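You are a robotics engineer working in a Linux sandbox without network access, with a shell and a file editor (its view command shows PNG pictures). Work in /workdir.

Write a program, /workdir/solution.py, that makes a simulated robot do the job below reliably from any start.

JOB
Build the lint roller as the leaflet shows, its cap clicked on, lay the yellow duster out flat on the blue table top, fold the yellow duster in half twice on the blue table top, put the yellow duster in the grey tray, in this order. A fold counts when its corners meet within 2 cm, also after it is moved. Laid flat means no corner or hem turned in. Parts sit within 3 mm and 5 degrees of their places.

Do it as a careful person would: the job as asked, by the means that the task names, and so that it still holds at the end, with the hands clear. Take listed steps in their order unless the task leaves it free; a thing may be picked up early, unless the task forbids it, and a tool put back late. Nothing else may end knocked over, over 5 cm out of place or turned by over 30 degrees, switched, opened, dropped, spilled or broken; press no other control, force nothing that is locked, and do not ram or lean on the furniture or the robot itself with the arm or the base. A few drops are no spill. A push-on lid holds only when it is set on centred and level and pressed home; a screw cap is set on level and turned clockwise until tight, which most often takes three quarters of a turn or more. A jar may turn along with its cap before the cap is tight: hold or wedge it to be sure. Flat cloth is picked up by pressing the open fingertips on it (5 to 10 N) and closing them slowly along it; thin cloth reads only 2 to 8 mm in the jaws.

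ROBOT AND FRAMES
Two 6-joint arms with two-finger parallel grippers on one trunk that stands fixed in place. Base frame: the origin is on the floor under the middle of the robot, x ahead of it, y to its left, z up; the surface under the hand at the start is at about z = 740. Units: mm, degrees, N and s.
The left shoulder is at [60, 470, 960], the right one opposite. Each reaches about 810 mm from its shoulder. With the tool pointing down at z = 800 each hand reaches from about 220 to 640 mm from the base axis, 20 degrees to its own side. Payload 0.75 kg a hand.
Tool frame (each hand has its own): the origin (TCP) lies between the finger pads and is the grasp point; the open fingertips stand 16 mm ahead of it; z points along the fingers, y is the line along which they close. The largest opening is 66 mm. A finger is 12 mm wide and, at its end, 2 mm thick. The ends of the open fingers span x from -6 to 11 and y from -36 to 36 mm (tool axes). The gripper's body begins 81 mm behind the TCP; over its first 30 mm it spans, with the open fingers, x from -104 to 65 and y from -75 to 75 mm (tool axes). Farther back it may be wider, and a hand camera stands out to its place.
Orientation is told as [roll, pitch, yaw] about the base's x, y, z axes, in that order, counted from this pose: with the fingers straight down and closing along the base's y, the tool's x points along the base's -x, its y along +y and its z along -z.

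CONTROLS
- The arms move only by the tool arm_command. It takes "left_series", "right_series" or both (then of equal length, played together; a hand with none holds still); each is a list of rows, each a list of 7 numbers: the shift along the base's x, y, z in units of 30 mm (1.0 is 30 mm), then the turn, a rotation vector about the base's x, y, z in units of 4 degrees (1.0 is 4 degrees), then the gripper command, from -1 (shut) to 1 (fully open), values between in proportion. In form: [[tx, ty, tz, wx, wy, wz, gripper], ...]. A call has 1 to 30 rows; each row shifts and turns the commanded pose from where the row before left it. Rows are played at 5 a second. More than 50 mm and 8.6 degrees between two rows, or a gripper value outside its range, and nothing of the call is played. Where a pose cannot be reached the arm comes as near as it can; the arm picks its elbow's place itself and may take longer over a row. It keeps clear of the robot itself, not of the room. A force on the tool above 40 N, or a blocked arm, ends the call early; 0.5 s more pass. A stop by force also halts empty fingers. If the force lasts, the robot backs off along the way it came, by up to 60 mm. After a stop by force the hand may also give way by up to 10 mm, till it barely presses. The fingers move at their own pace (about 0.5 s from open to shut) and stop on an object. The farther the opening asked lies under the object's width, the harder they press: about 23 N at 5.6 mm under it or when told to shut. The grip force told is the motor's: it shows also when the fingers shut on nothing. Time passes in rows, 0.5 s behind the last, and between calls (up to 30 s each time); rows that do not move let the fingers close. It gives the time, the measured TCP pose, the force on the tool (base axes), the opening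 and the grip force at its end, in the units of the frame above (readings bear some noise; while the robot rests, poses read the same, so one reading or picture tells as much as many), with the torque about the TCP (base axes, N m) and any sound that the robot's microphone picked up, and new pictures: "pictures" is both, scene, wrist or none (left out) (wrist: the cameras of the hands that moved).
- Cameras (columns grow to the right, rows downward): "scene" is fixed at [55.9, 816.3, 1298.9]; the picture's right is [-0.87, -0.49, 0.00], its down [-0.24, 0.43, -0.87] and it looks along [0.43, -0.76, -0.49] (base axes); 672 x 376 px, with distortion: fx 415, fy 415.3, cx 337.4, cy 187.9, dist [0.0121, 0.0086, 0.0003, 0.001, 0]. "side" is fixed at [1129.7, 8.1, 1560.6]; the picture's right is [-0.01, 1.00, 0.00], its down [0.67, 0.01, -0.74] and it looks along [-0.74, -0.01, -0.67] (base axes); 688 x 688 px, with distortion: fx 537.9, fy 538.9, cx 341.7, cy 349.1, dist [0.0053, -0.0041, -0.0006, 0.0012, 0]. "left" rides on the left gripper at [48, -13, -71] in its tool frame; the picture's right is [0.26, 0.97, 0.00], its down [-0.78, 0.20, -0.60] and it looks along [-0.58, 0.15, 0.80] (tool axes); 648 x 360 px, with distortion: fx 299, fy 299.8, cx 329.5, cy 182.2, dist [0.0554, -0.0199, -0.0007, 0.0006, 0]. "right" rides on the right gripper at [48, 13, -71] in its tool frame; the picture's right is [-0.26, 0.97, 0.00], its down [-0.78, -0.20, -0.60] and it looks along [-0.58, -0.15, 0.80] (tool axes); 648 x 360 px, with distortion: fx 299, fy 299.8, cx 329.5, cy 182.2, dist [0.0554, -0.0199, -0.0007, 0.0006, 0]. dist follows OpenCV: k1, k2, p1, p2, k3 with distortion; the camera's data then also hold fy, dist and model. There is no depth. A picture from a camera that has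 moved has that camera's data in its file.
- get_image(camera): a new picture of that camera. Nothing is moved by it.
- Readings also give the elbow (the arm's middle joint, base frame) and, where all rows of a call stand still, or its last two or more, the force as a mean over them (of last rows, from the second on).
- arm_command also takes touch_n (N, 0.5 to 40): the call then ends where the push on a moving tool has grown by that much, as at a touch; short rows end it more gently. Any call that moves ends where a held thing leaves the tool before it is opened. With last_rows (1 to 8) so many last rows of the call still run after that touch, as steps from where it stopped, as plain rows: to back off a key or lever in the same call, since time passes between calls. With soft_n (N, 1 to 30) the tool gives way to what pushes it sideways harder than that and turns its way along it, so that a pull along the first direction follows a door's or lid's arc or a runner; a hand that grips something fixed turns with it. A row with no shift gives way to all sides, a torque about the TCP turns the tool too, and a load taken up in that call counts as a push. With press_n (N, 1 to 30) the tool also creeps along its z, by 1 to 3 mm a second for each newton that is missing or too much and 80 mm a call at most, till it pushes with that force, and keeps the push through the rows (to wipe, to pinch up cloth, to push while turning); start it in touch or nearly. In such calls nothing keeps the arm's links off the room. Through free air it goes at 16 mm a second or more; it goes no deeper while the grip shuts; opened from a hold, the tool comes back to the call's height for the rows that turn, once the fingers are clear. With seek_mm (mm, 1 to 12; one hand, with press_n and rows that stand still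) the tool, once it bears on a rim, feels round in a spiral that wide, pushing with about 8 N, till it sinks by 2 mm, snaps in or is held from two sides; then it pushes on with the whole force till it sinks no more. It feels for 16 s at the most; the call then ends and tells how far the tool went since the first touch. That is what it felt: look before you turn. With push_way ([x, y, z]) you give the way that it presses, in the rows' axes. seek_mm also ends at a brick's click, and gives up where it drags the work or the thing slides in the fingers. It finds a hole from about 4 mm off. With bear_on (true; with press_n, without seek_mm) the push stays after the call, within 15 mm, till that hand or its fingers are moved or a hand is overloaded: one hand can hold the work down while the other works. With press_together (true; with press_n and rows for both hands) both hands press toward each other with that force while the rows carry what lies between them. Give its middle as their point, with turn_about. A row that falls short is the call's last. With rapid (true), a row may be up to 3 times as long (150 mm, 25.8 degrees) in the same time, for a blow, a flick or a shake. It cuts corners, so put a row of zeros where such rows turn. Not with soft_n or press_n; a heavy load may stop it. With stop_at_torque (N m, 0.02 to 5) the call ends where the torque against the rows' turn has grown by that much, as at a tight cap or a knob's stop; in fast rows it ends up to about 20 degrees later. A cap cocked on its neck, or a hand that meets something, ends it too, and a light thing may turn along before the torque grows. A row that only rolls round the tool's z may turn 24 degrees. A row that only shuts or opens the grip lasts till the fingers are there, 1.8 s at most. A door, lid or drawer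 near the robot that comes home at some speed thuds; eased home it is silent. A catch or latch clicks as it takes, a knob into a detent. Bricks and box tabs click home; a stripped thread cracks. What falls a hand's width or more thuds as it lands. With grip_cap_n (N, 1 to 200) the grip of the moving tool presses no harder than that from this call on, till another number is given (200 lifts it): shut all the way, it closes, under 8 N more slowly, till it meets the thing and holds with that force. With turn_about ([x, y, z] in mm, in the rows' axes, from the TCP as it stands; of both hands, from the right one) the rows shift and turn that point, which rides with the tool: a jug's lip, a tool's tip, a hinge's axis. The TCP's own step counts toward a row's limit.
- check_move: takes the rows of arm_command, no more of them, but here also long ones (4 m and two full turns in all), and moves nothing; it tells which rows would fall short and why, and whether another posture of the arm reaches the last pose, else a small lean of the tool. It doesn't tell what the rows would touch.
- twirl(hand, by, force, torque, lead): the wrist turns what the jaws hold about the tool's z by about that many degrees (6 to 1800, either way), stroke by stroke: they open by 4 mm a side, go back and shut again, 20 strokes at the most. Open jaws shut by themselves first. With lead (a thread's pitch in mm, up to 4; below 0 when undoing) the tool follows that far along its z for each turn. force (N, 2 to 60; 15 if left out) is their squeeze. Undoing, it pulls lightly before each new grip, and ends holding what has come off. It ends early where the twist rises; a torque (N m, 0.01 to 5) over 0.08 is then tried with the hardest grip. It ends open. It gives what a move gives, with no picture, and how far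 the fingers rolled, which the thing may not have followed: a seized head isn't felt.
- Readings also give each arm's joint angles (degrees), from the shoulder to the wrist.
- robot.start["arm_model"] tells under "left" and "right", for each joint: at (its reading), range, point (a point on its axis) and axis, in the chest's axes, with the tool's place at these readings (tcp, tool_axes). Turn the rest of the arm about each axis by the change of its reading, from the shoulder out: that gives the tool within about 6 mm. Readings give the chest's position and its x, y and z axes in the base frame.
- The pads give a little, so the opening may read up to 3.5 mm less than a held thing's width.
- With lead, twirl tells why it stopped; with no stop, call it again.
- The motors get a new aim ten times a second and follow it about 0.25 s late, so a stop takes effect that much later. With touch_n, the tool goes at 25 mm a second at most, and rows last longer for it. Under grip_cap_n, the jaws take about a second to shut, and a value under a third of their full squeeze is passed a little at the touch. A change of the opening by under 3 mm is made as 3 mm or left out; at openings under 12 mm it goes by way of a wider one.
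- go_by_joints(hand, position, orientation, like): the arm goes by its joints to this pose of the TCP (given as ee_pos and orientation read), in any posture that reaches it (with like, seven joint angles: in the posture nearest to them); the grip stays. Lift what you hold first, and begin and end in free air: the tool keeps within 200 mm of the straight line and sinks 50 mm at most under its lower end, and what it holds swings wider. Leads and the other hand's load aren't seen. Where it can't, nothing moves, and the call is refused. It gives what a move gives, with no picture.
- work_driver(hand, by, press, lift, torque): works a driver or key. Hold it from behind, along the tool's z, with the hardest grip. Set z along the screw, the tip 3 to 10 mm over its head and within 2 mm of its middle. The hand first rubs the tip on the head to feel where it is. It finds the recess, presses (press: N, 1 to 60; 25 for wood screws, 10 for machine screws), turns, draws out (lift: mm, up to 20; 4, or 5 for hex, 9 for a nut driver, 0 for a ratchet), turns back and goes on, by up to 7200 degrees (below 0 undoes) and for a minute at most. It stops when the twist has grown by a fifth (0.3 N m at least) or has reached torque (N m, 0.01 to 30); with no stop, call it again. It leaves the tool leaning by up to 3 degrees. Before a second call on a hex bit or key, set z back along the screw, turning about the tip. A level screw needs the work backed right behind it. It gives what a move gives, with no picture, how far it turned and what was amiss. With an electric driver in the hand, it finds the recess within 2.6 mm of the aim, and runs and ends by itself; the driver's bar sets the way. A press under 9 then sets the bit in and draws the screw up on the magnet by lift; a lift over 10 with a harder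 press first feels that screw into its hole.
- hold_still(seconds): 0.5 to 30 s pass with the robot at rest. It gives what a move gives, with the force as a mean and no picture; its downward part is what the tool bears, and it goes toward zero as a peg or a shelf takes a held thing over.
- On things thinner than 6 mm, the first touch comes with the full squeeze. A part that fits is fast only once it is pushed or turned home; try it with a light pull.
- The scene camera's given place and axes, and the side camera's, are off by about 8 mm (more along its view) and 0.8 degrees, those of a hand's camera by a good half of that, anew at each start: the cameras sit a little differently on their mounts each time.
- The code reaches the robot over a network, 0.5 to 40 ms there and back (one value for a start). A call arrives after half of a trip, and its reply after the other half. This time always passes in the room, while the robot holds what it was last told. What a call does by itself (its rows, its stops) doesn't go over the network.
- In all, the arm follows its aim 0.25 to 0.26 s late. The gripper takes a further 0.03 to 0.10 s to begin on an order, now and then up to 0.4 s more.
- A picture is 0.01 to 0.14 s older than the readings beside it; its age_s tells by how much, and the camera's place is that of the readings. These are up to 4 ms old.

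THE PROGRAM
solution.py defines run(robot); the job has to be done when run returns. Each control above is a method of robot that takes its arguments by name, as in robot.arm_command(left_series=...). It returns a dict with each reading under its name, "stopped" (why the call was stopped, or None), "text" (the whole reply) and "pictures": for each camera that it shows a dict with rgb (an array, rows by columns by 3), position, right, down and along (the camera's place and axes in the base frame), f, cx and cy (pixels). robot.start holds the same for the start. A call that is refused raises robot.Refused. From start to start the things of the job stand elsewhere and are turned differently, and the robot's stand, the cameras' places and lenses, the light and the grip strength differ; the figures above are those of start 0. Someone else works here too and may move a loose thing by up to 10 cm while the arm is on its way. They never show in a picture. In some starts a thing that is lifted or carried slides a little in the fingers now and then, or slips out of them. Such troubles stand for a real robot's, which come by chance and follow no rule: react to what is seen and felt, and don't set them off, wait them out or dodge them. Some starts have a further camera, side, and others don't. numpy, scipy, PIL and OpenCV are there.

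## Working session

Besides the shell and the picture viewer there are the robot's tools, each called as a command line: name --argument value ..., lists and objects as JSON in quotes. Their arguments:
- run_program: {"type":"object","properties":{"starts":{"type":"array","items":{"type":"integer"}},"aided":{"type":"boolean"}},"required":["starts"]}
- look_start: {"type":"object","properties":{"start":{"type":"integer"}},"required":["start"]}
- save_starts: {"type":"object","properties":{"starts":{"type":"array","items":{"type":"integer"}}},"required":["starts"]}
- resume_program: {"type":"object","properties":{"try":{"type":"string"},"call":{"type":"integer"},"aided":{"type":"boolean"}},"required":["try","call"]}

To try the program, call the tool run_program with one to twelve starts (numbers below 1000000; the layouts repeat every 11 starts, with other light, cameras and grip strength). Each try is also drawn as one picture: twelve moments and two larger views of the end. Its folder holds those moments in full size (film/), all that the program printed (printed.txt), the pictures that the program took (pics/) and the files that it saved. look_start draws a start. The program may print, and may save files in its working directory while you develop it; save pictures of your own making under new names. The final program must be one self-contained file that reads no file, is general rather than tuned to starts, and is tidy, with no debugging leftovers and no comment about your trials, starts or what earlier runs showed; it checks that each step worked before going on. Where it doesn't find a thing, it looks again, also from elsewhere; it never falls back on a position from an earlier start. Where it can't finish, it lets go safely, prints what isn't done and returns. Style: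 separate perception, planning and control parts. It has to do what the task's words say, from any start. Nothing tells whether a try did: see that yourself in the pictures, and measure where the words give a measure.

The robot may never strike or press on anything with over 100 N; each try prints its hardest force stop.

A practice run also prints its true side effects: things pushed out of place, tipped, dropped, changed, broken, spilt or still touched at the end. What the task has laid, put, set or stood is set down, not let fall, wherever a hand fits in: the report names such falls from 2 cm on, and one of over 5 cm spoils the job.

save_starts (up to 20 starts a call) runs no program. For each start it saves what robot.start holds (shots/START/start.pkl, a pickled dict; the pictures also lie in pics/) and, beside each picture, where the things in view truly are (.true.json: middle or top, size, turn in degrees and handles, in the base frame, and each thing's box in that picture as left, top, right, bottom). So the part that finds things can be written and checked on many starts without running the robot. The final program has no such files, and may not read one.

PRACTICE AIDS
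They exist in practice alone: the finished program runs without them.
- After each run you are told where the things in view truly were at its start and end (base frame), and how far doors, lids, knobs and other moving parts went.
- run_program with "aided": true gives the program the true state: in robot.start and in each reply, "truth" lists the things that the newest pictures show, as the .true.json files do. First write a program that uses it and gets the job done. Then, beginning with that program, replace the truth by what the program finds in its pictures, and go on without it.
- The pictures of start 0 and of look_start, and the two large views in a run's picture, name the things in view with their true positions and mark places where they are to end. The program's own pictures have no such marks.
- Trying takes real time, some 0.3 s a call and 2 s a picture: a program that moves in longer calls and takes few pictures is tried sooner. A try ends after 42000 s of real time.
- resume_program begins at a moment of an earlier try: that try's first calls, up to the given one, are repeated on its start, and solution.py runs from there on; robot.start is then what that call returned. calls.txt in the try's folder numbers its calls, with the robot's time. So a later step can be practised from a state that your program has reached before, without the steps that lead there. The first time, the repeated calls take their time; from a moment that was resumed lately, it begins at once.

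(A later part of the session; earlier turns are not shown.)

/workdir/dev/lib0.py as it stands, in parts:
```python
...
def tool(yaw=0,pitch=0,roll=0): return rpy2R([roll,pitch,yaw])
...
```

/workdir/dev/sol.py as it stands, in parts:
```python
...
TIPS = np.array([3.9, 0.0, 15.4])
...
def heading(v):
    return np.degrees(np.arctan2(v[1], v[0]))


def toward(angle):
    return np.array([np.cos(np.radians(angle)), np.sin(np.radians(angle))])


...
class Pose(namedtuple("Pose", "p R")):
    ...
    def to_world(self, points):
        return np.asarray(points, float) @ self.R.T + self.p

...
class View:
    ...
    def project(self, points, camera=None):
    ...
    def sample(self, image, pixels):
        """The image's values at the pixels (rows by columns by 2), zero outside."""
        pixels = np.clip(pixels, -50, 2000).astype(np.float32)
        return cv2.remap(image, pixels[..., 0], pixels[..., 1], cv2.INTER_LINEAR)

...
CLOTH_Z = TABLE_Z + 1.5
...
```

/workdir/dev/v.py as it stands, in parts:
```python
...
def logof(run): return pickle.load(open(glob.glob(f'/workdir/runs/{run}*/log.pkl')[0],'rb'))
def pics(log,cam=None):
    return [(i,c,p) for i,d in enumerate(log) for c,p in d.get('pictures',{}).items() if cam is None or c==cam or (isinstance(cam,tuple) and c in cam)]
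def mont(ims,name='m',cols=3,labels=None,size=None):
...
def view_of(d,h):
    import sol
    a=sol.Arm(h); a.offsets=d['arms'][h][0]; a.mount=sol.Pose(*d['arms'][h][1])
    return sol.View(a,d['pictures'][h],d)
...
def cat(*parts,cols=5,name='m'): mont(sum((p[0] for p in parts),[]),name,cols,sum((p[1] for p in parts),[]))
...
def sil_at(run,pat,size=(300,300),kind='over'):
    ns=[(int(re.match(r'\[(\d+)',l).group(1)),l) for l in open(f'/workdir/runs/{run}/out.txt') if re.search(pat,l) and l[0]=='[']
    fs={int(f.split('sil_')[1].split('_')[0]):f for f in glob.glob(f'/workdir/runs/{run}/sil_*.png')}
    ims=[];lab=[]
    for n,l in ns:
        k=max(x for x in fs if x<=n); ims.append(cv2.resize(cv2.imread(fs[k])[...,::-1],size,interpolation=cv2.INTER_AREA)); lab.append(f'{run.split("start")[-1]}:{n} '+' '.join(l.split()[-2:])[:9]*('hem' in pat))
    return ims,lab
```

View /workdir/view/m.png

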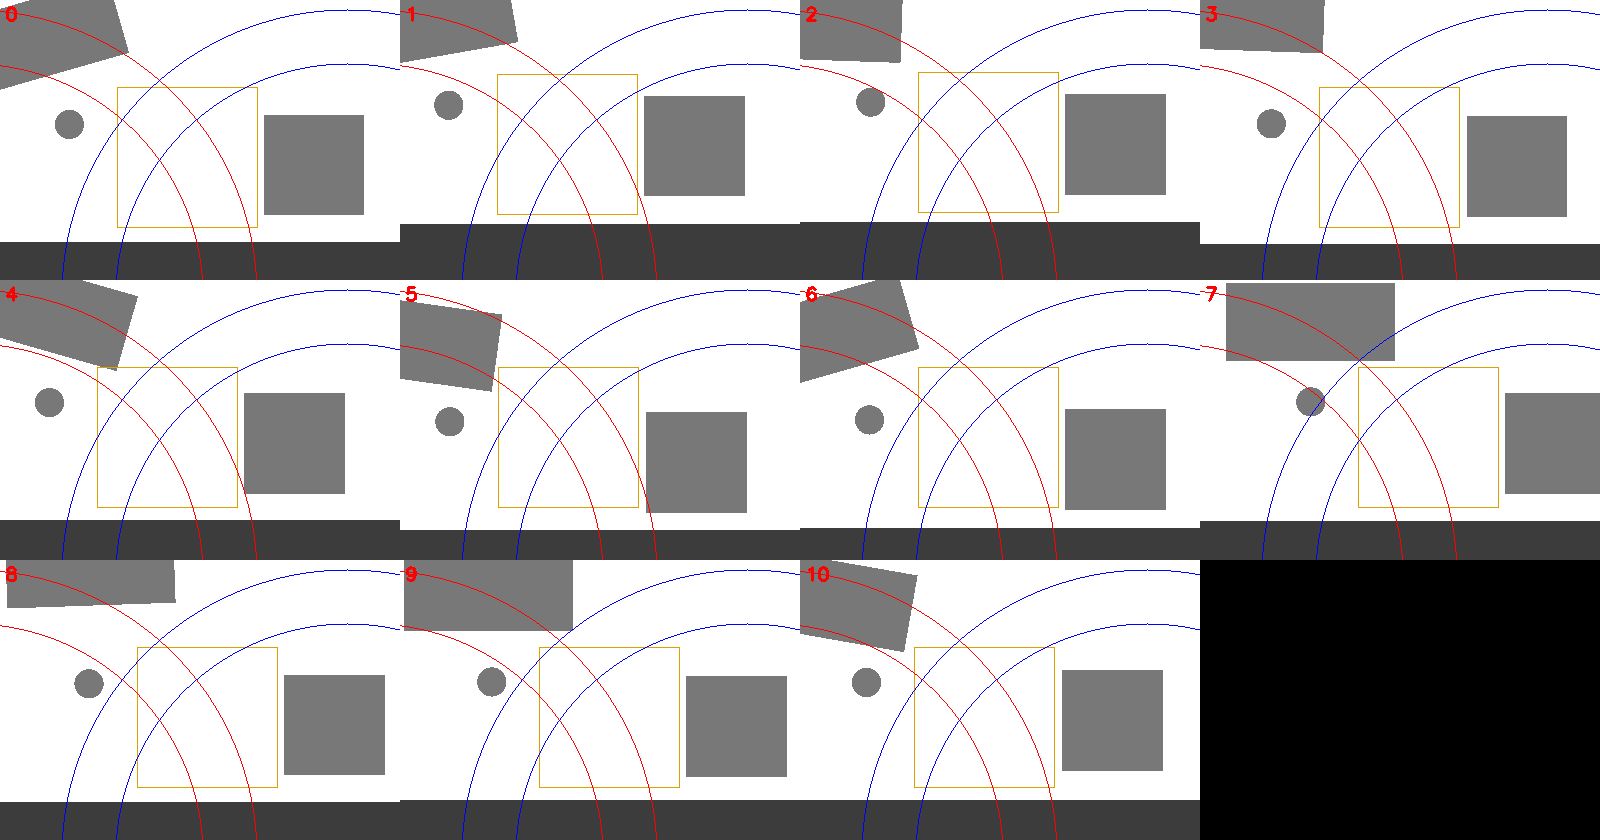

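```bash
cd /workdir; grep -h "FLAT?\| laid " runs/023_start*/out.txt | cut -c1-230; cd dev; cat > t41.py <<'E'
from v import *
import re
parts=[]
for s in (42,43,44,45,48,49,50,51):
    parts.append(sil_at(f'023_start{s}','take_tip failed',(260,260)))
cat(*parts,cols=6)
E
python3 t41.py; grep -h -B3 "take_tip failed" ../runs/023_start{42,44,49,50,51}/out.txt | cut -c1-170 | head -60
```

```text
[671] t=944 rt=2852 laid [[270, 59, 751], [283, -301, 743], [584, -290, 750], [579, 59, 741]] open 0.87 top 775.0 
[682] t=964 rt=2889 FLAT? sides [355.4 355.2 344.5 358. ] cut 5.2 stray 4.5 area 0.978 [[231, 39, 742], [228, -308, 741], [576, -301, 749], [574, 49, 741]] open 0.98 top 751.0 
[1816] t=2843 rt=7008 laid [[280, -309, 746], [577, -270, 742], [568, 67, 743], [292, 40, 751]] open 0.85 top 773.0 
[1827] t=2862 rt=7030 FLAT? sides [355.6 349.3 279.9 364.8] cut 11.3 stray 20.7 area 0.867 [[228, -311, 741], [572, -278, 743], [559, 59, 743], [288, 19, 746]] open 0.9 top 758.0 
[1542] t=2396 rt=6445 laid [[620, -247, 742], [308, -246, 746], [308, 107, 748], [612, 96, 756]] open 0.89 top 775.0 
[1553] t=2415 rt=6472 FLAT? sides [351.  350.2 352.5 360.2] cut 4.1 stray 3.3 area 0.931 [[610, -245, 742], [261, -242, 744], [264, 114, 742], [609, 97, 756]] open 0.98 top 756.0 
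[591] t=868 rt=2275 laid [[275, 114, 745], [279, -246, 746], [588, -239, 742], [586, 111, 741]] open 0.9 top 773.0 
[602] t=888 rt=2323 FLAT? sides [351.5 352.  355.2 356.7] cut 5.3 stray 3.9 area 0.961 [[226, 117, 741], [225, -239, 741], [575, -241, 742], [580, 109, 741]] open 1.0 top 747.0 
[688] t=965 rt=2633 laid [[275, 116, 741], [264, -243, 745], [560, -212, 749], [538, 128, 750]] open 0.82 top 778.0 
[699] t=985 rt=2673 FLAT? sides [342.2 344.8 320.6 356.4] cut 2.7 stray 11.1 area 0.869 [[230, 115, 741], [215, -237, 743], [562, -213, 749], [537, 128, 750]] open 0.93 top 755.0 
[1071] t=1638 rt=4469 laid [[264, 13, 747], [280, -346, 743], [586, -334, 743], [576, 14, 741]] open 0.88 top 773.0 
[1082] t=1658 rt=4495 FLAT? sides [350.6 355.1 349.8 358.5] cut 8.2 stray 5.6 area 0.942 [[221, 7, 741], [237, -336, 741], [576, -343, 743], [572, 6, 741]] open 0.98 top 748.0 
[1816] t=2843 rt=7008 checkpoint laid
[1827] t=2862 rt=7030 FLAT? sides [355.6 349.3 279.9 364.8] cut 11.3 stray 20.7 area 0.867 [[228, -311, 741], [572, -278, 743], [559, 59, 743], [288, 19, 746]] open 0.9 t
[1827] t=2862 rt=7030 hem [262.  38.] [ 226. -310.] 350 False
[1831] t=2868 rt=7034 take_tip failed right
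--
[438] t=593 rt=1268 taut 286 [[370, 78, 1104], [394, -218, 1120], [349, -269, 838], [405, 66, 825]] open 0.09 top 1155.0 
[440] t=599 rt=1300 away [[417, 83, 749], [435, -212, 744], [251, -263, 742], [258, 87, 741]] open 0.62 top 779.0 
[447] t=614 rt=1327 hem [256.  90.] [ 252. -262.] 352 True
[451] t=619 rt=1332 take_tip failed right
--
[557] t=769 rt=2033 taut 292 [[378, 85, 1106], [384, 65, 821], [345, -234, 836], [403, -213, 1126]] open 0.08 top 1154.0 
[559] t=775 rt=2064 away [[423, 82, 754], [248, 76, 741], [252, -264, 746], [442, -205, 750]] open 0.6 top 777.0 
[566] t=790 rt=2089 hem [250.  82.] [ 250. -262.] 344 True
[570] t=796 rt=2094 take_tip failed right
--
  File "solution.py", line 1743, in take_tip
    raise Lost
<run_path>.Lost
[582] t=813 rt=2111 take_tip failed right
--
[846] t=1245 rt=3642 taut 314 [[373, 149, 1109], [376, -188, 1101], [401, -208, 832], [407, 119, 834]] open 0.1 top 1140.0 
[848] t=1251 rt=3660 away [[405, 120, 747], [408, -160, 742], [258, -215, 741], [288, 125, 749]] open 0.63 top 783.0 
[855] t=1267 rt=3677 hem [276. 140.] [ 266. -214.] 354 False
[859] t=1272 rt=3681 take_tip failed right
--
  File "solution.py", line 1743, in take_tip
    raise Lost
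<run_path>.Lost
[871] t=1290 rt=3693 take_tip failed right
--
  File "solution.py", line 1743, in take_tip
    raise Lost
<run_path>.Lost
[883] t=1309 rt=3704 take_tip failed right
--
[688] t=965 rt=2633 checkpoint laid
[699] t=985 rt=2673 FLAT? sides [342.2 344.8 320.6 356.4] cut 2.7 stray 11.1 area 0.869 [[230, 115, 741], [215, -237, 743], [562, -213, 749], [537, 128, 750]] open 0.93 t
[699] t=985 rt=2673 hem [226. 118.] [ 226. -236.] 354 True
[703] t=990 rt=2678 take_tip failed right
--
[810] t=1155 rt=3222 away [[421, -203, 766], [238, -205, 743], [429, -198, 755], [412, 81, 756]] open 0.26 top 780.0 
[817] t=1169 rt=3240 hem [410.  64.] [ 252. -204.] 311 False
[833] t=1195 rt=3314 pinch right [ 297. -199.] az 59 lean 0 [2.2 4.9 4.2] F 9.2 roll -0.4 slide 0.0 w 2.7
[837] t=1202 rt=3337 take_tip failed left
--
[546] t=748 rt=2023 taut 319 [[364, -5, 1106], [357, -344, 1102], [394, -369, 833], [393, -23, 818]] open 0.08 top 1138.0 
[548] t=754 rt=2053 away [[424, -28, 751], [403, -312, 742], [274, -365, 743], [260, -16, 741]] open 0.65 top 782.0 
[555] t=776 rt=2096 hem [268. -14.] [ 280. -366.] 352 False
[559] t=781 rt=2101 take_tip failed right
```

View /workdir/view/m.png

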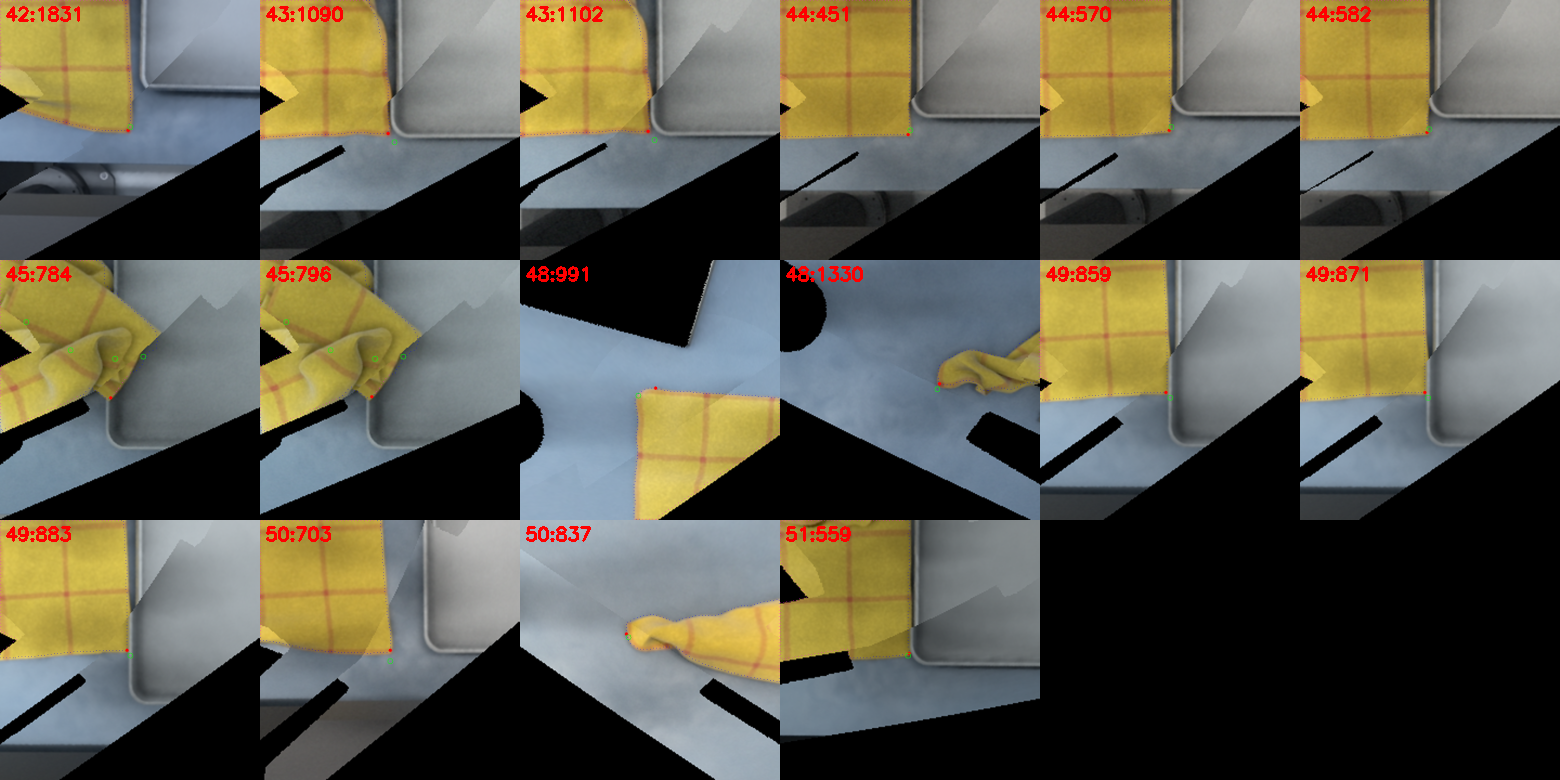

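```bash
cd /workdir; grep -h "crease\|edge " runs/023_start{41,46,47,51}/out.txt | cut -c1-260; cd dev; cat > t42.py <<'E'
from v import *; import sol; from sol import *
ims=[];lab=[]
for s in (41,46,47,51):
    log=logof(f'023_start{s}')
    for i,c,p in pics(log,('left','right')):
        d=log[i]
        if 'fold/' in d['tag'] and 'pinch' in d['tag'] and len(ims)<24:
            v=view_of(d,c); t=v.tool.to_world(TIPS); az=heading(v.tool.R[:,1])-90
            b,a=np.meshgrid(np.arange(70,-30,-.6),np.arange(90,-90,-.6),indexing='ij')
            g=np.concatenate([t[:2]+b[...,None]*toward(az)+a[...,None]*toward(az+90),np.full((*a.shape,1),CLOTH_Z+1)],-1)
            px=v.project(g); im=v.sample(v.smooth,px)*(0.45+0.55*v.sample(v.free.astype(np.float32),px))[...,None]
            im=(255*(im/255)**.7).astype(np.uint8); im[116,::3]=255; im[::3,150]=255
            ims.append(im); lab.append(f'{s}:{d["n"]}{c[0]}')
    del log
mont(ims,cols=4,labels=lab)
E
python3 t42.py
```

```text
[686] t=971 rt=2895 edge left -177.3 169.6 -17.0
[691] t=983 rt=2904 edge right -180.6 175.7 -14.7
[692] t=987 rt=2914 crease Line(centre=array([ 404.1, -126.7]), angle=np.float64(89.9824674144758), span=np.float64(333.7004881983189)) (Line(centre=array([ 426.9, -183.7]), angle=172, span=np.float64(333.7004881983189)), array([-0.1, -1. ]))
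[735] t=1077 rt=3117 edge left -179.1 178.3 -12.3
[740] t=1088 rt=3126 edge right -180.7 180.3 -13.4
[741] t=1092 rt=3130 crease Line(centre=array([ 434.8, -108.3]), angle=np.float64(80.71611649768307), span=np.float64(152.71327537231943)) (Line(centre=array([290.5, -78.9]), angle=90, span=np.float64(152.71327537231943)), array([-1.,  0.]))
[1557] t=2422 rt=6477 edge left -174.6 179.8 -12.0
[1562] t=2432 rt=6483 edge right -176.7 177.4 -13.8
[1563] t=2436 rt=6491 crease Line(centre=array([441.2, -68.8]), angle=np.float64(88.733732706361), span=np.float64(327.82835497881996)) (Line(centre=array([ 436. , -176.8]), angle=180, span=np.float64(327.82835497881996)), array([-0., -1.]))
[1605] t=2523 rt=6640 edge left -184.6 181.3 -11.0
[1610] t=2533 rt=6647 edge right -184.6 175.7 -10.0
[1611] t=2537 rt=6649 crease Line(centre=array([435.8, -98.7]), angle=np.float64(90.48602410936064), span=np.float64(148.1511299284451)) (Line(centre=array([330.5, -71.3]), angle=90, span=np.float64(148.1511299284451)), array([-1.,  0.]))
[606] t=895 rt=2329 edge left -175.5 179.3 -12.9
[611] t=906 rt=2339 edge right -177.2 176.8 -15.5
[612] t=911 rt=2343 crease Line(centre=array([400.4, -67.8]), angle=np.float64(89.04856664648082), span=np.float64(330.3340926537232)) (Line(centre=array([ 419. , -157.7]), angle=165, span=np.float64(330.3340926537232)), array([-0.3, -1. ]))
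[1086] t=1665 rt=4503 edge left -176.0 178.1 -14.0
[1091] t=1676 rt=4511 edge right -179.0 176.1 -16.1
[1092] t=1681 rt=4515 crease Line(centre=array([ 403.8, -168.5]), angle=np.float64(90.07333751143788), span=np.float64(332.0891208904167)) (Line(centre=array([396. , -45.8]), angle=180, span=np.float64(332.0891208904167)), array([0., 1.]))
```

View /workdir/view/m.png

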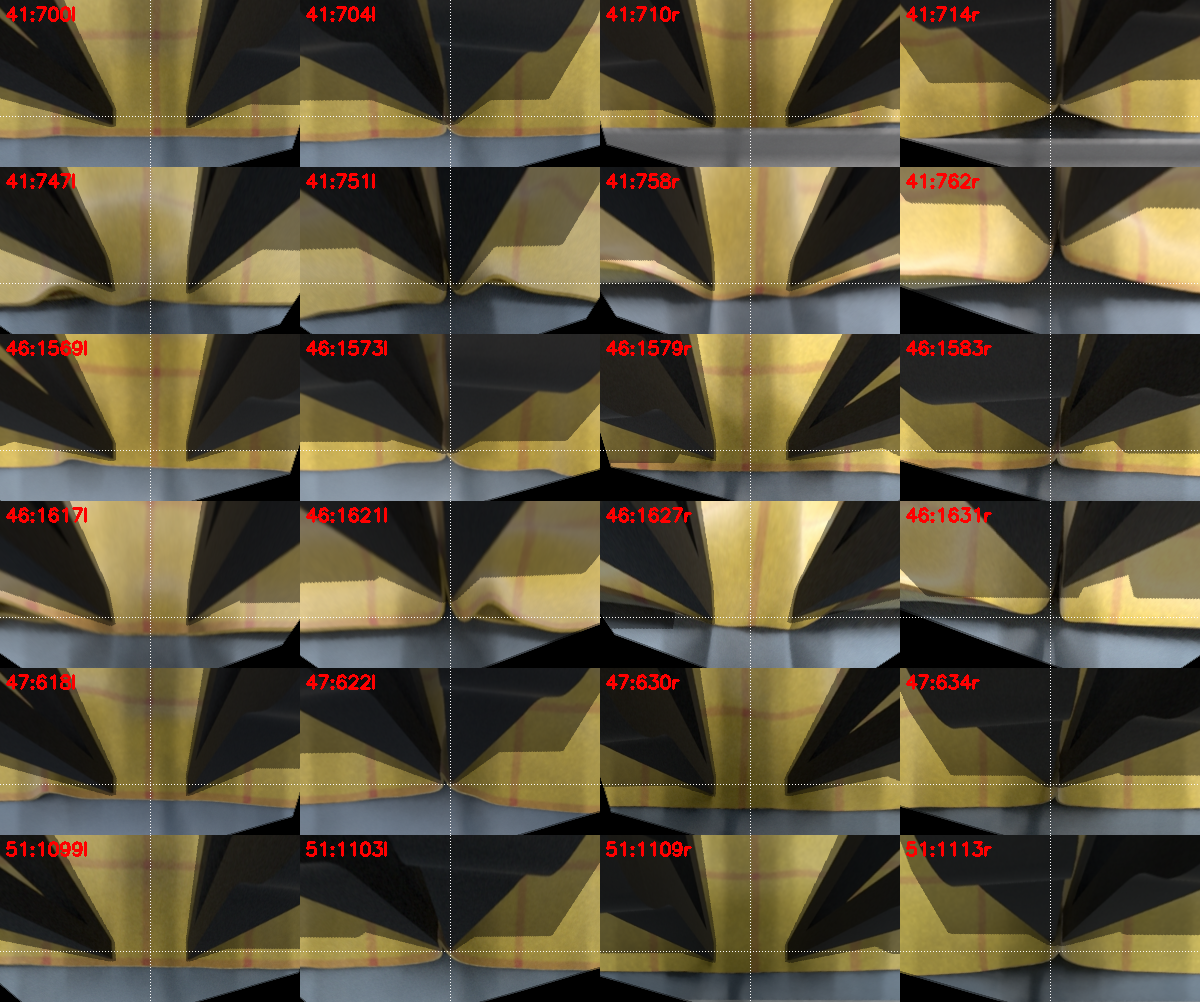

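```bash
cd /workdir; grep -h "stop:" runs/0{16,17,18,19,20,23}_*/out.txt | sed 's/.*stop: //; s/[0-9.]\+/N/g' | sort | uniq -c | sort -rn | head -20; grep -h "stop:" runs/0{16,17,23}_*/out.txt | grep -v "stop: None" | cut -c1-200 | head -20; grep -H "found\|Lost$\|Failure" runs/0{16,17}_*/out.txt runs/023_start40/out.txt | cut -c1-200; grep -H "found" runs/023*/out.txt | cut -c1-160; grep -h SEATED runs/023*/out.txt | awk '{$1="";$2="";$3=""; print}' | sort | cut -c1-60 | column -c 200
```

```text
     26 None | sound: snap
      8 stopped in row N (right hand): the held thing left the tool; the commanded pose is now the measured one | sound: None
      7 stopped in row N (left hand): the held thing left the tool; the commanded pose is now the measured one | sound: None
      1 stopped in row N (right hand): the force on the tool passed its limit at N N (the readings are from after the stop); the commanded pose is now the measured one | sound: None
      1 stopped in row N (left hand): the force on the tool passed its limit at N N (the readings are from after the stop); the commanded pose is now the measured one | sound: None
      1 None | sound: thud
  [711] main/fold_twice/fold/<genexpr>/pinch/grip/play stop: stopped in row 8 (right hand): the held thing left the tool; the commanded pose is now the measured one | sound: None
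  [802] take_hem/take_tip/pinch/grip/play stop: stopped in row 8 (right hand): the held thing left the tool; the commanded pose is now the measured one | sound: None
  [613] take_tail/take_tip/pinch/shift/move/play stop: stopped in row 5 (right hand): the held thing left the tool; the commanded pose is now the measured one | sound: None
  [772] take_hem/take_tip/pinch/grip/play stop: stopped in row 6 (left hand): the held thing left the tool; the commanded pose is now the measured one | sound: None
  [922] take_hem/take_tip/pinch/grip/play stop: stopped in row 5 (left hand): the held thing left the tool; the commanded pose is now the measured one | sound: None
  [949] draw_out/take_tip/pinch/grip/play stop: stopped in row 6 (right hand): the held thing left the tool; the commanded pose is now the measured one | sound: None
  [769] hang_up/tauten/play stop: stopped in row 1 (left hand): the held thing left the tool; the commanded pose is now the measured one | sound: None
  [599] lay_free_hem/both/lead/play stop: stopped in row 3 (right hand): the held thing left the tool; the commanded pose is now the measured one | sound: None
  [875] take_hem/take_tip/pinch/grip/play stop: stopped in row 8 (right hand): the held thing left the tool; the commanded pose is now the measured one | sound: None
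  [1524] take_hem/take_tip/pinch/grip/play stop: stopped in row 8 (left hand): the held thing left the tool; the commanded pose is now the measured one | sound: None
  [733] take_hem/take_tip/pinch/grip/play stop: stopped in row 8 (right hand): the held thing left the tool; the commanded pose is now the measured one | sound: None
  [480] take_hem/take_tip/pinch/grip/play stop: stopped in row 8 (left hand): the held thing left the tool; the commanded pose is now the measured one | sound: None
  [769] take_hem/take_tip/pinch/grip/play stop: stopped in row 8 (right hand): the held thing left the tool; the commanded pose is now the measured one | sound: None
runs/016_start21/out.txt:[176] t=229 rt=291 found cap [343.4  75.7 740. ] 2 [331.7 139.2 740. ]
runs/016_start21/out.txt:    raise Failure(f"the {self.name} doesn't go onto the handle")
runs/016_start21/out.txt:<run_path>.Failure: the roll doesn't go onto the handle
runs/016_start23/out.txt:    raise Failure(f"the {self.name} doesn't go home")
runs/016_start23/out.txt:<run_path>.Failure: the roll doesn't go home
runs/016_start24/out.txt:    raise Failure("can't find the " + " and the ".join(sorted(missing)) + " standing on the table")
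runs/016_start24/out.txt:<run_path>.Failure: can't find the ring standing on the table
runs/016_start28/out.txt:    raise Failure(f"the {name} doesn't stay in view")
runs/016_start28/out.txt:<run_path>.Failure: the cover doesn't stay in view
runs/016_start29/out.txt:    raise Failure(f"the {self.name} doesn't go onto the handle")
runs/016_start29/out.txt:<run_path>.Failure: the roll doesn't go onto the handle
runs/016_start31/out.txt:    raise Failure(f"the {self.name} doesn't go onto the handle")
runs/016_start31/out.txt:<run_path>.Failure: the roll doesn't go onto the handle
runs/017_start34/out.txt:[239] t=322 rt=386 found cap [411.1 328.9 740. ] 2 [412.3 328.2 740. ]
runs/017_start36/out.txt:    raise Failure("can't find the " + " and the ".join(sorted(missing)) + " standing on the table")
runs/017_start36/out.txt:<run_path>.Failure: can't find the cap standing on the table
runs/023_start40/out.txt:    raise Failure(f"the {self.name} doesn't go home")
runs/023_start40/out.txt:<run_path>.Failure: the cap doesn't go homebash: column: command not found
```

```bash
cd /workdir; sed -n '/checkpoint roll/,$p' runs/023_start40/out.txt | cut -c1-220 | tail -42; grep -h "pushed" runs/023_start4[1-9]/out.txt | grep -o "pushed [A-Za-z]* [0-9]*" | sort | uniq -c | sort -rn | head
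```

```text
[270] t=343 rt=466 across 0.21 58 [-1.8 -0.   0.6  0.  -0.2 -0. ]
[289] t=358 rt=502 pushed False 51 [  0.    0.8 207.3] [  1.1   0.2 206.9] [  0.7  -0.1 206.8] [  0.6  -0.3 206.7] [  0.9  -0.4 206.6] [  1.1  -0.5 206.4] [  1.3  -0.8 205.4] [  1.4   0.6 205.1] [  1.8   0.5 205.1] [  1.
[291] t=360 rt=508 along 0.57 [ 1.1  0.1  1.2  0.3 -1.2 -0. ] 20.8
[292] t=362 rt=512   guide handle 0.72 98 [-1.6  0.8 -0.8 -0.4 -0.6]
[292] t=362 rt=512   guide handle 0.73 98 [ 0.9 -0.6 -0.  -0.2 -0.2]
[292] t=362 rt=512 across 0.27 69 [ 0.7 -0.   0.3 -0.  -0.4 -0. ]
[310] t=375 rt=543 pushed False 50 [  0.2   1.7 206.7] [  0.7   0.9 206.6] [  0.8   0.7 206.6] [  0.6   0.8 206.6] [  0.9   0.8 206.5] [  1.7   0.3 206.4] [  1.6   0.4 206.4] [  1.5   0.6 206.3] [  1.8   0.7 206.3] [  1.
[312] t=378 rt=550 along 0.59 [ 0.1  0.3  0.2 -0.3 -0.6  0. ] 20.8
[313] t=379 rt=554   guide handle 0.69 98 [-3.3 -0.9 -1.2 -0.1 -1. ]
[313] t=379 rt=554   guide handle 0.64 96 [ 1.2 -0.6  0.2 -0.1 -0.3]
[313] t=379 rt=554 across 0.26 71 [-1.7  0.   0.1 -0.   0.  -0. ]
[331] t=393 rt=588 pushed False 50 [ -0.8  -2.2 207. ] [  0.4  -1.  207.1] [  0.9  -0.4 206.9] [  0.3   0.5 206.9] [  0.7   1.1 206.7] [  1.2   1.3 206.6] [  1.4   1.5 206.6] [  2.1   1.5 206.6] [  1.9   1.4 206.6] [  1.
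[333] t=396 rt=595 along 0.61 [ 0.   0.1  0.1 -0.6 -0.5  0. ] 20.8
[334] t=397 rt=599   guide handle 0.73 98 [-2.7 -0.9 -1.2 -0.1 -0.9]
[334] t=397 rt=599   guide handle 0.66 97 [ 1.1 -0.4  0.2 -0.1 -0.3]
[334] t=397 rt=599 across 0.3 72 [-1.9  0.  -0.3 -0.   0.9  0. ]
[352] t=411 rt=631 pushed False 50 [ -0.9  -2.7 207.2] [  0.1  -1.2 206.7] [  0.2  -0.2 206.9] [  0.8   0.4 207. ] [  1.    0.8 207. ] [  1.3   0.7 206.9] [  1.4   1.  206.6] [  1.6   1.3 206.6] [  2.1   1.5 206.6] [  2.
[354] t=413 rt=638 along 0.58 [ 0.  -0.3  0.2 -1.2 -0.5  0. ] 20.8
[355] t=415 rt=641   guide handle 0.71 99 [-2.8 -0.1 -1.2 -0.1 -1. ]
[355] t=415 rt=641   guide handle 0.65 99 [ 1.1 -0.4  0.2 -0.1 -0.3]
[355] t=415 rt=641 across 0.27 71 [-0.8 -0.  -0.3 -0.  -0.5 -0. ]
[373] t=428 rt=674 pushed False 50 [ -0.8  -3.2 207.2] [  0.   -1.9 207.3] [  1.3  -0.2 206.6] [  0.7   0.7 206.6] [  0.8   0.9 206.8] [  0.9   1.  206.8] [  1.4   1.3 206.8] [  1.6   1.4 206.6] [  1.8   1.6 206.5] [  1.
[375] t=431 rt=680 along 0.57 [ 0.  -0.2  0.2 -1.  -0.3  0. ] 20.8
[376] t=432 rt=684   guide handle 0.72 99 [-2.1 -0.2 -1.3  0.  -0.7]
[376] t=432 rt=684   guide handle 0.73 99 [ 0.9 -0.2  0.1 -0.1 -0.2]
[376] t=432 rt=684 across 0.24 69 [-1.1  0.  -0.2  0.  -0.2 -0. ]
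Traceback (most recent call last):
  File "solution.py", line 2025, in run
    try: main(rig,spy)
         ~~~~^^^^^^^^^
  File "solution.py", line 2054, in main
    survey(rig); checkpoint(rig,'survey'); build_roller(rig); park(rig)
                                           ~~~~~~~~~~~~^^^^^
  File "solution.py", line 1657, in build_roller
    Fitting(rig).run()
    ~~~~~~~~~~~~~~~~^^
  File "solution.py", line 1640, in run
    self.push_home()
    ~~~~~~~~~~~~~~^^
  File "solution.py", line 1635, in push_home
    raise Failure(f"the {self.name} doesn't go home")
<run_path>.Failure: the cap doesn't go home
     25 pushed True 8
      9 pushed True 7
      1 pushed True 9
      1 pushed True 6
      1 pushed True 32
      1 pushed True 31
      1 pushed True 27
      1 pushed True 26
      1 pushed True 21
      1 pushed True 19
```

```bash
cd /workdir; grep -H "thud\|passed its limit" runs/0{16,17,18,19,20,23}_*/out.txt | cut -c1-230; grep -h "snap\|ENTER cap\|across" runs/023_start40/out.txt | sed -n '/ENTER cap/,$p' | head -8 | cut -c1-200; grep -h SEATED runs/023*/out.txt | awk '{$1="";$2="";$3="";$4=""; print}' | sort | tr -s ' ' | tr '\n' '|' | cut -c1-2500; echo; sed -n '/checkpoint drum/,$p' runs/017_start36/out.txt | tail -12 | cut -c1-160; grep -h "width" runs/017_start36/out.txt
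```

```text
runs/016_start23/out.txt:  [111] let_go/grip/play stop: None | sound: thud
runs/020_start0/out.txt:  [117] main/find_hem/lay_toward/both/lead/play stop: stopped in row 26 (left hand): the force on the tool passed its limit at 40 N (the readings are from after the stop); the commanded pose is now the meas
runs/020_start0/out.txt:  [132] main/find_hem/take_tip/pinch/settle/move/play stop: stopped in row 1 (right hand): the force on the tool passed its limit at 97 N (the readings are from after the stop); the commanded pose is now th
[255] t=330 rt=433 ENTER cap True [ -0.5  -0.4 212.7] [ -0.4  -0.7 210.9] [  0.1  -0.8 209.6] [ -0.1  -1.  208.5] [ -0.4  -1.1 205.7]
[257] t=332 rt=440 across 0.88 85 [ 0.8  0.   1.2  0.1 -0.1  0. ]
  [267] push_home/click/step/shift/move/play stop: None | sound: snap
[270] t=343 rt=466 across 0.21 58 [-1.8 -0.   0.6  0.  -0.2 -0. ]
[292] t=362 rt=512 across 0.27 69 [ 0.7 -0.   0.3 -0.  -0.4 -0. ]
[313] t=379 rt=554 across 0.26 71 [-1.7  0.   0.1 -0.   0.  -0. ]
[334] t=397 rt=599 across 0.3 72 [-1.9  0.  -0.3 -0.   0.9  0. ]
[355] t=415 rt=641 across 0.27 71 [-0.8 -0.  -0.3 -0.  -0.5 -0. ]
 cap [ -0.1 0. 202.8] 201.8| cap [ -0.1 0. 202.8] 201.8| cap [ -0.2 0. 202.5] 201.8| cap [ -0.2 0. 202.8] 201.8| cap [ -0.3 0. 202.7] 201.8| cap [ -0.4 0. 202.7] 201.8| cap [ -0.4 0. 203.1] 201.8| cap [ 0. 0. 202.4] 201.8| cap [ 0. 0. 202.8] 201.8| cap [ 0.2 0. 202.8] 201.8| cap [ 0.7 0. 203.1] 201.8| cover [ -0.1 -0.1 100.5] 101.2| cover [ -0.2 -0.1 100.5] 101.2| cover [ -0.3 0.1 100.7] 101.2| cover [ -0.5 0.2 100.2] 101.2| cover [ -0.8 0.3 100.6] 101.2| cover [ -1.2 -0.1 100. ] 101.2| cover [ 0.3 -0.2 100.8] 101.2| cover [ 1.5 -0.3 101. ] 101.2| cover [ 1.8 0.3 100. ] 101.2| cover [ 2.8 0.4 100.7] 101.2| cover [-0.5 -0. 99.9] 101.2| drum [ -0.1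 -0. 113.8] 113.2| drum [ -0.3 0. 113.6] 113.2| drum [ -0.6 0. 113.7] 113.2| drum [ 0. 0. 113.6] 113.2| drum [ 0.1 -0. 113.6] 113.2| drum [ 0.1 0. 113.4] 113.2| drum [ 0.1 0. 113.5] 113.2| drum [ 0.1 0. 113.5] 113.2| drum [ 0.2 -0. 114. ] 113.2| drum [ 0.2 -0.1 113.7] 113.2| drum [ 0.3 -0. 113.8] 113.2| drum [ 0.5 -0. 113.6] 113.2| ring [ -0.1 -0. 100.9] 101.2| ring [ -0.1 -0. 101.2] 101.2| ring [ -0.1 -0. 101.4] 101.2| ring [ -0.2 -0. 101.4] 101.2| ring [ -0.2 0. 101.3] 101.2| ring [ 0.2 -0. 101.4] 101.2| ring [ 0.3 -0. 101.3] 101.2| ring [ 0.3 -0. 101.3] 101.2| ring [ 0.5 0. 101.1] 101.2| ring [ 0.6 0. 101.1] 101.2| ring [ 0.7 -0. 100.9] 101.2| ring [ 0.7 -0. 101.4] 101.2| roll [ -0.1 0. 100.8] 101.2| roll [ -0.5 -0.1 101.7] 101.2| roll [ -0.7 -0. 101.5] 101.2| roll [ -0.9 0.1 101.1] 101.2| roll [ -0.9 0.1 101.2] 101.2| roll [ -0.9 0.2 101.7] 101.2| roll [ -1.1 0.2 101.2] 101.2| roll [ -1.2 0.1 101.5] 101.2| roll [ -1.2 0.3 101. ] 101.2| roll [ -1.3 0. 101.2] 101.2| roll [ -1.3 0.1 101.3] 101.2| roll [ -1.7 0.4 100.9] 101.2|

[41] t=85 rt=110 width 31.0 32.9 [-0.5 -0.7 -0.1]
```

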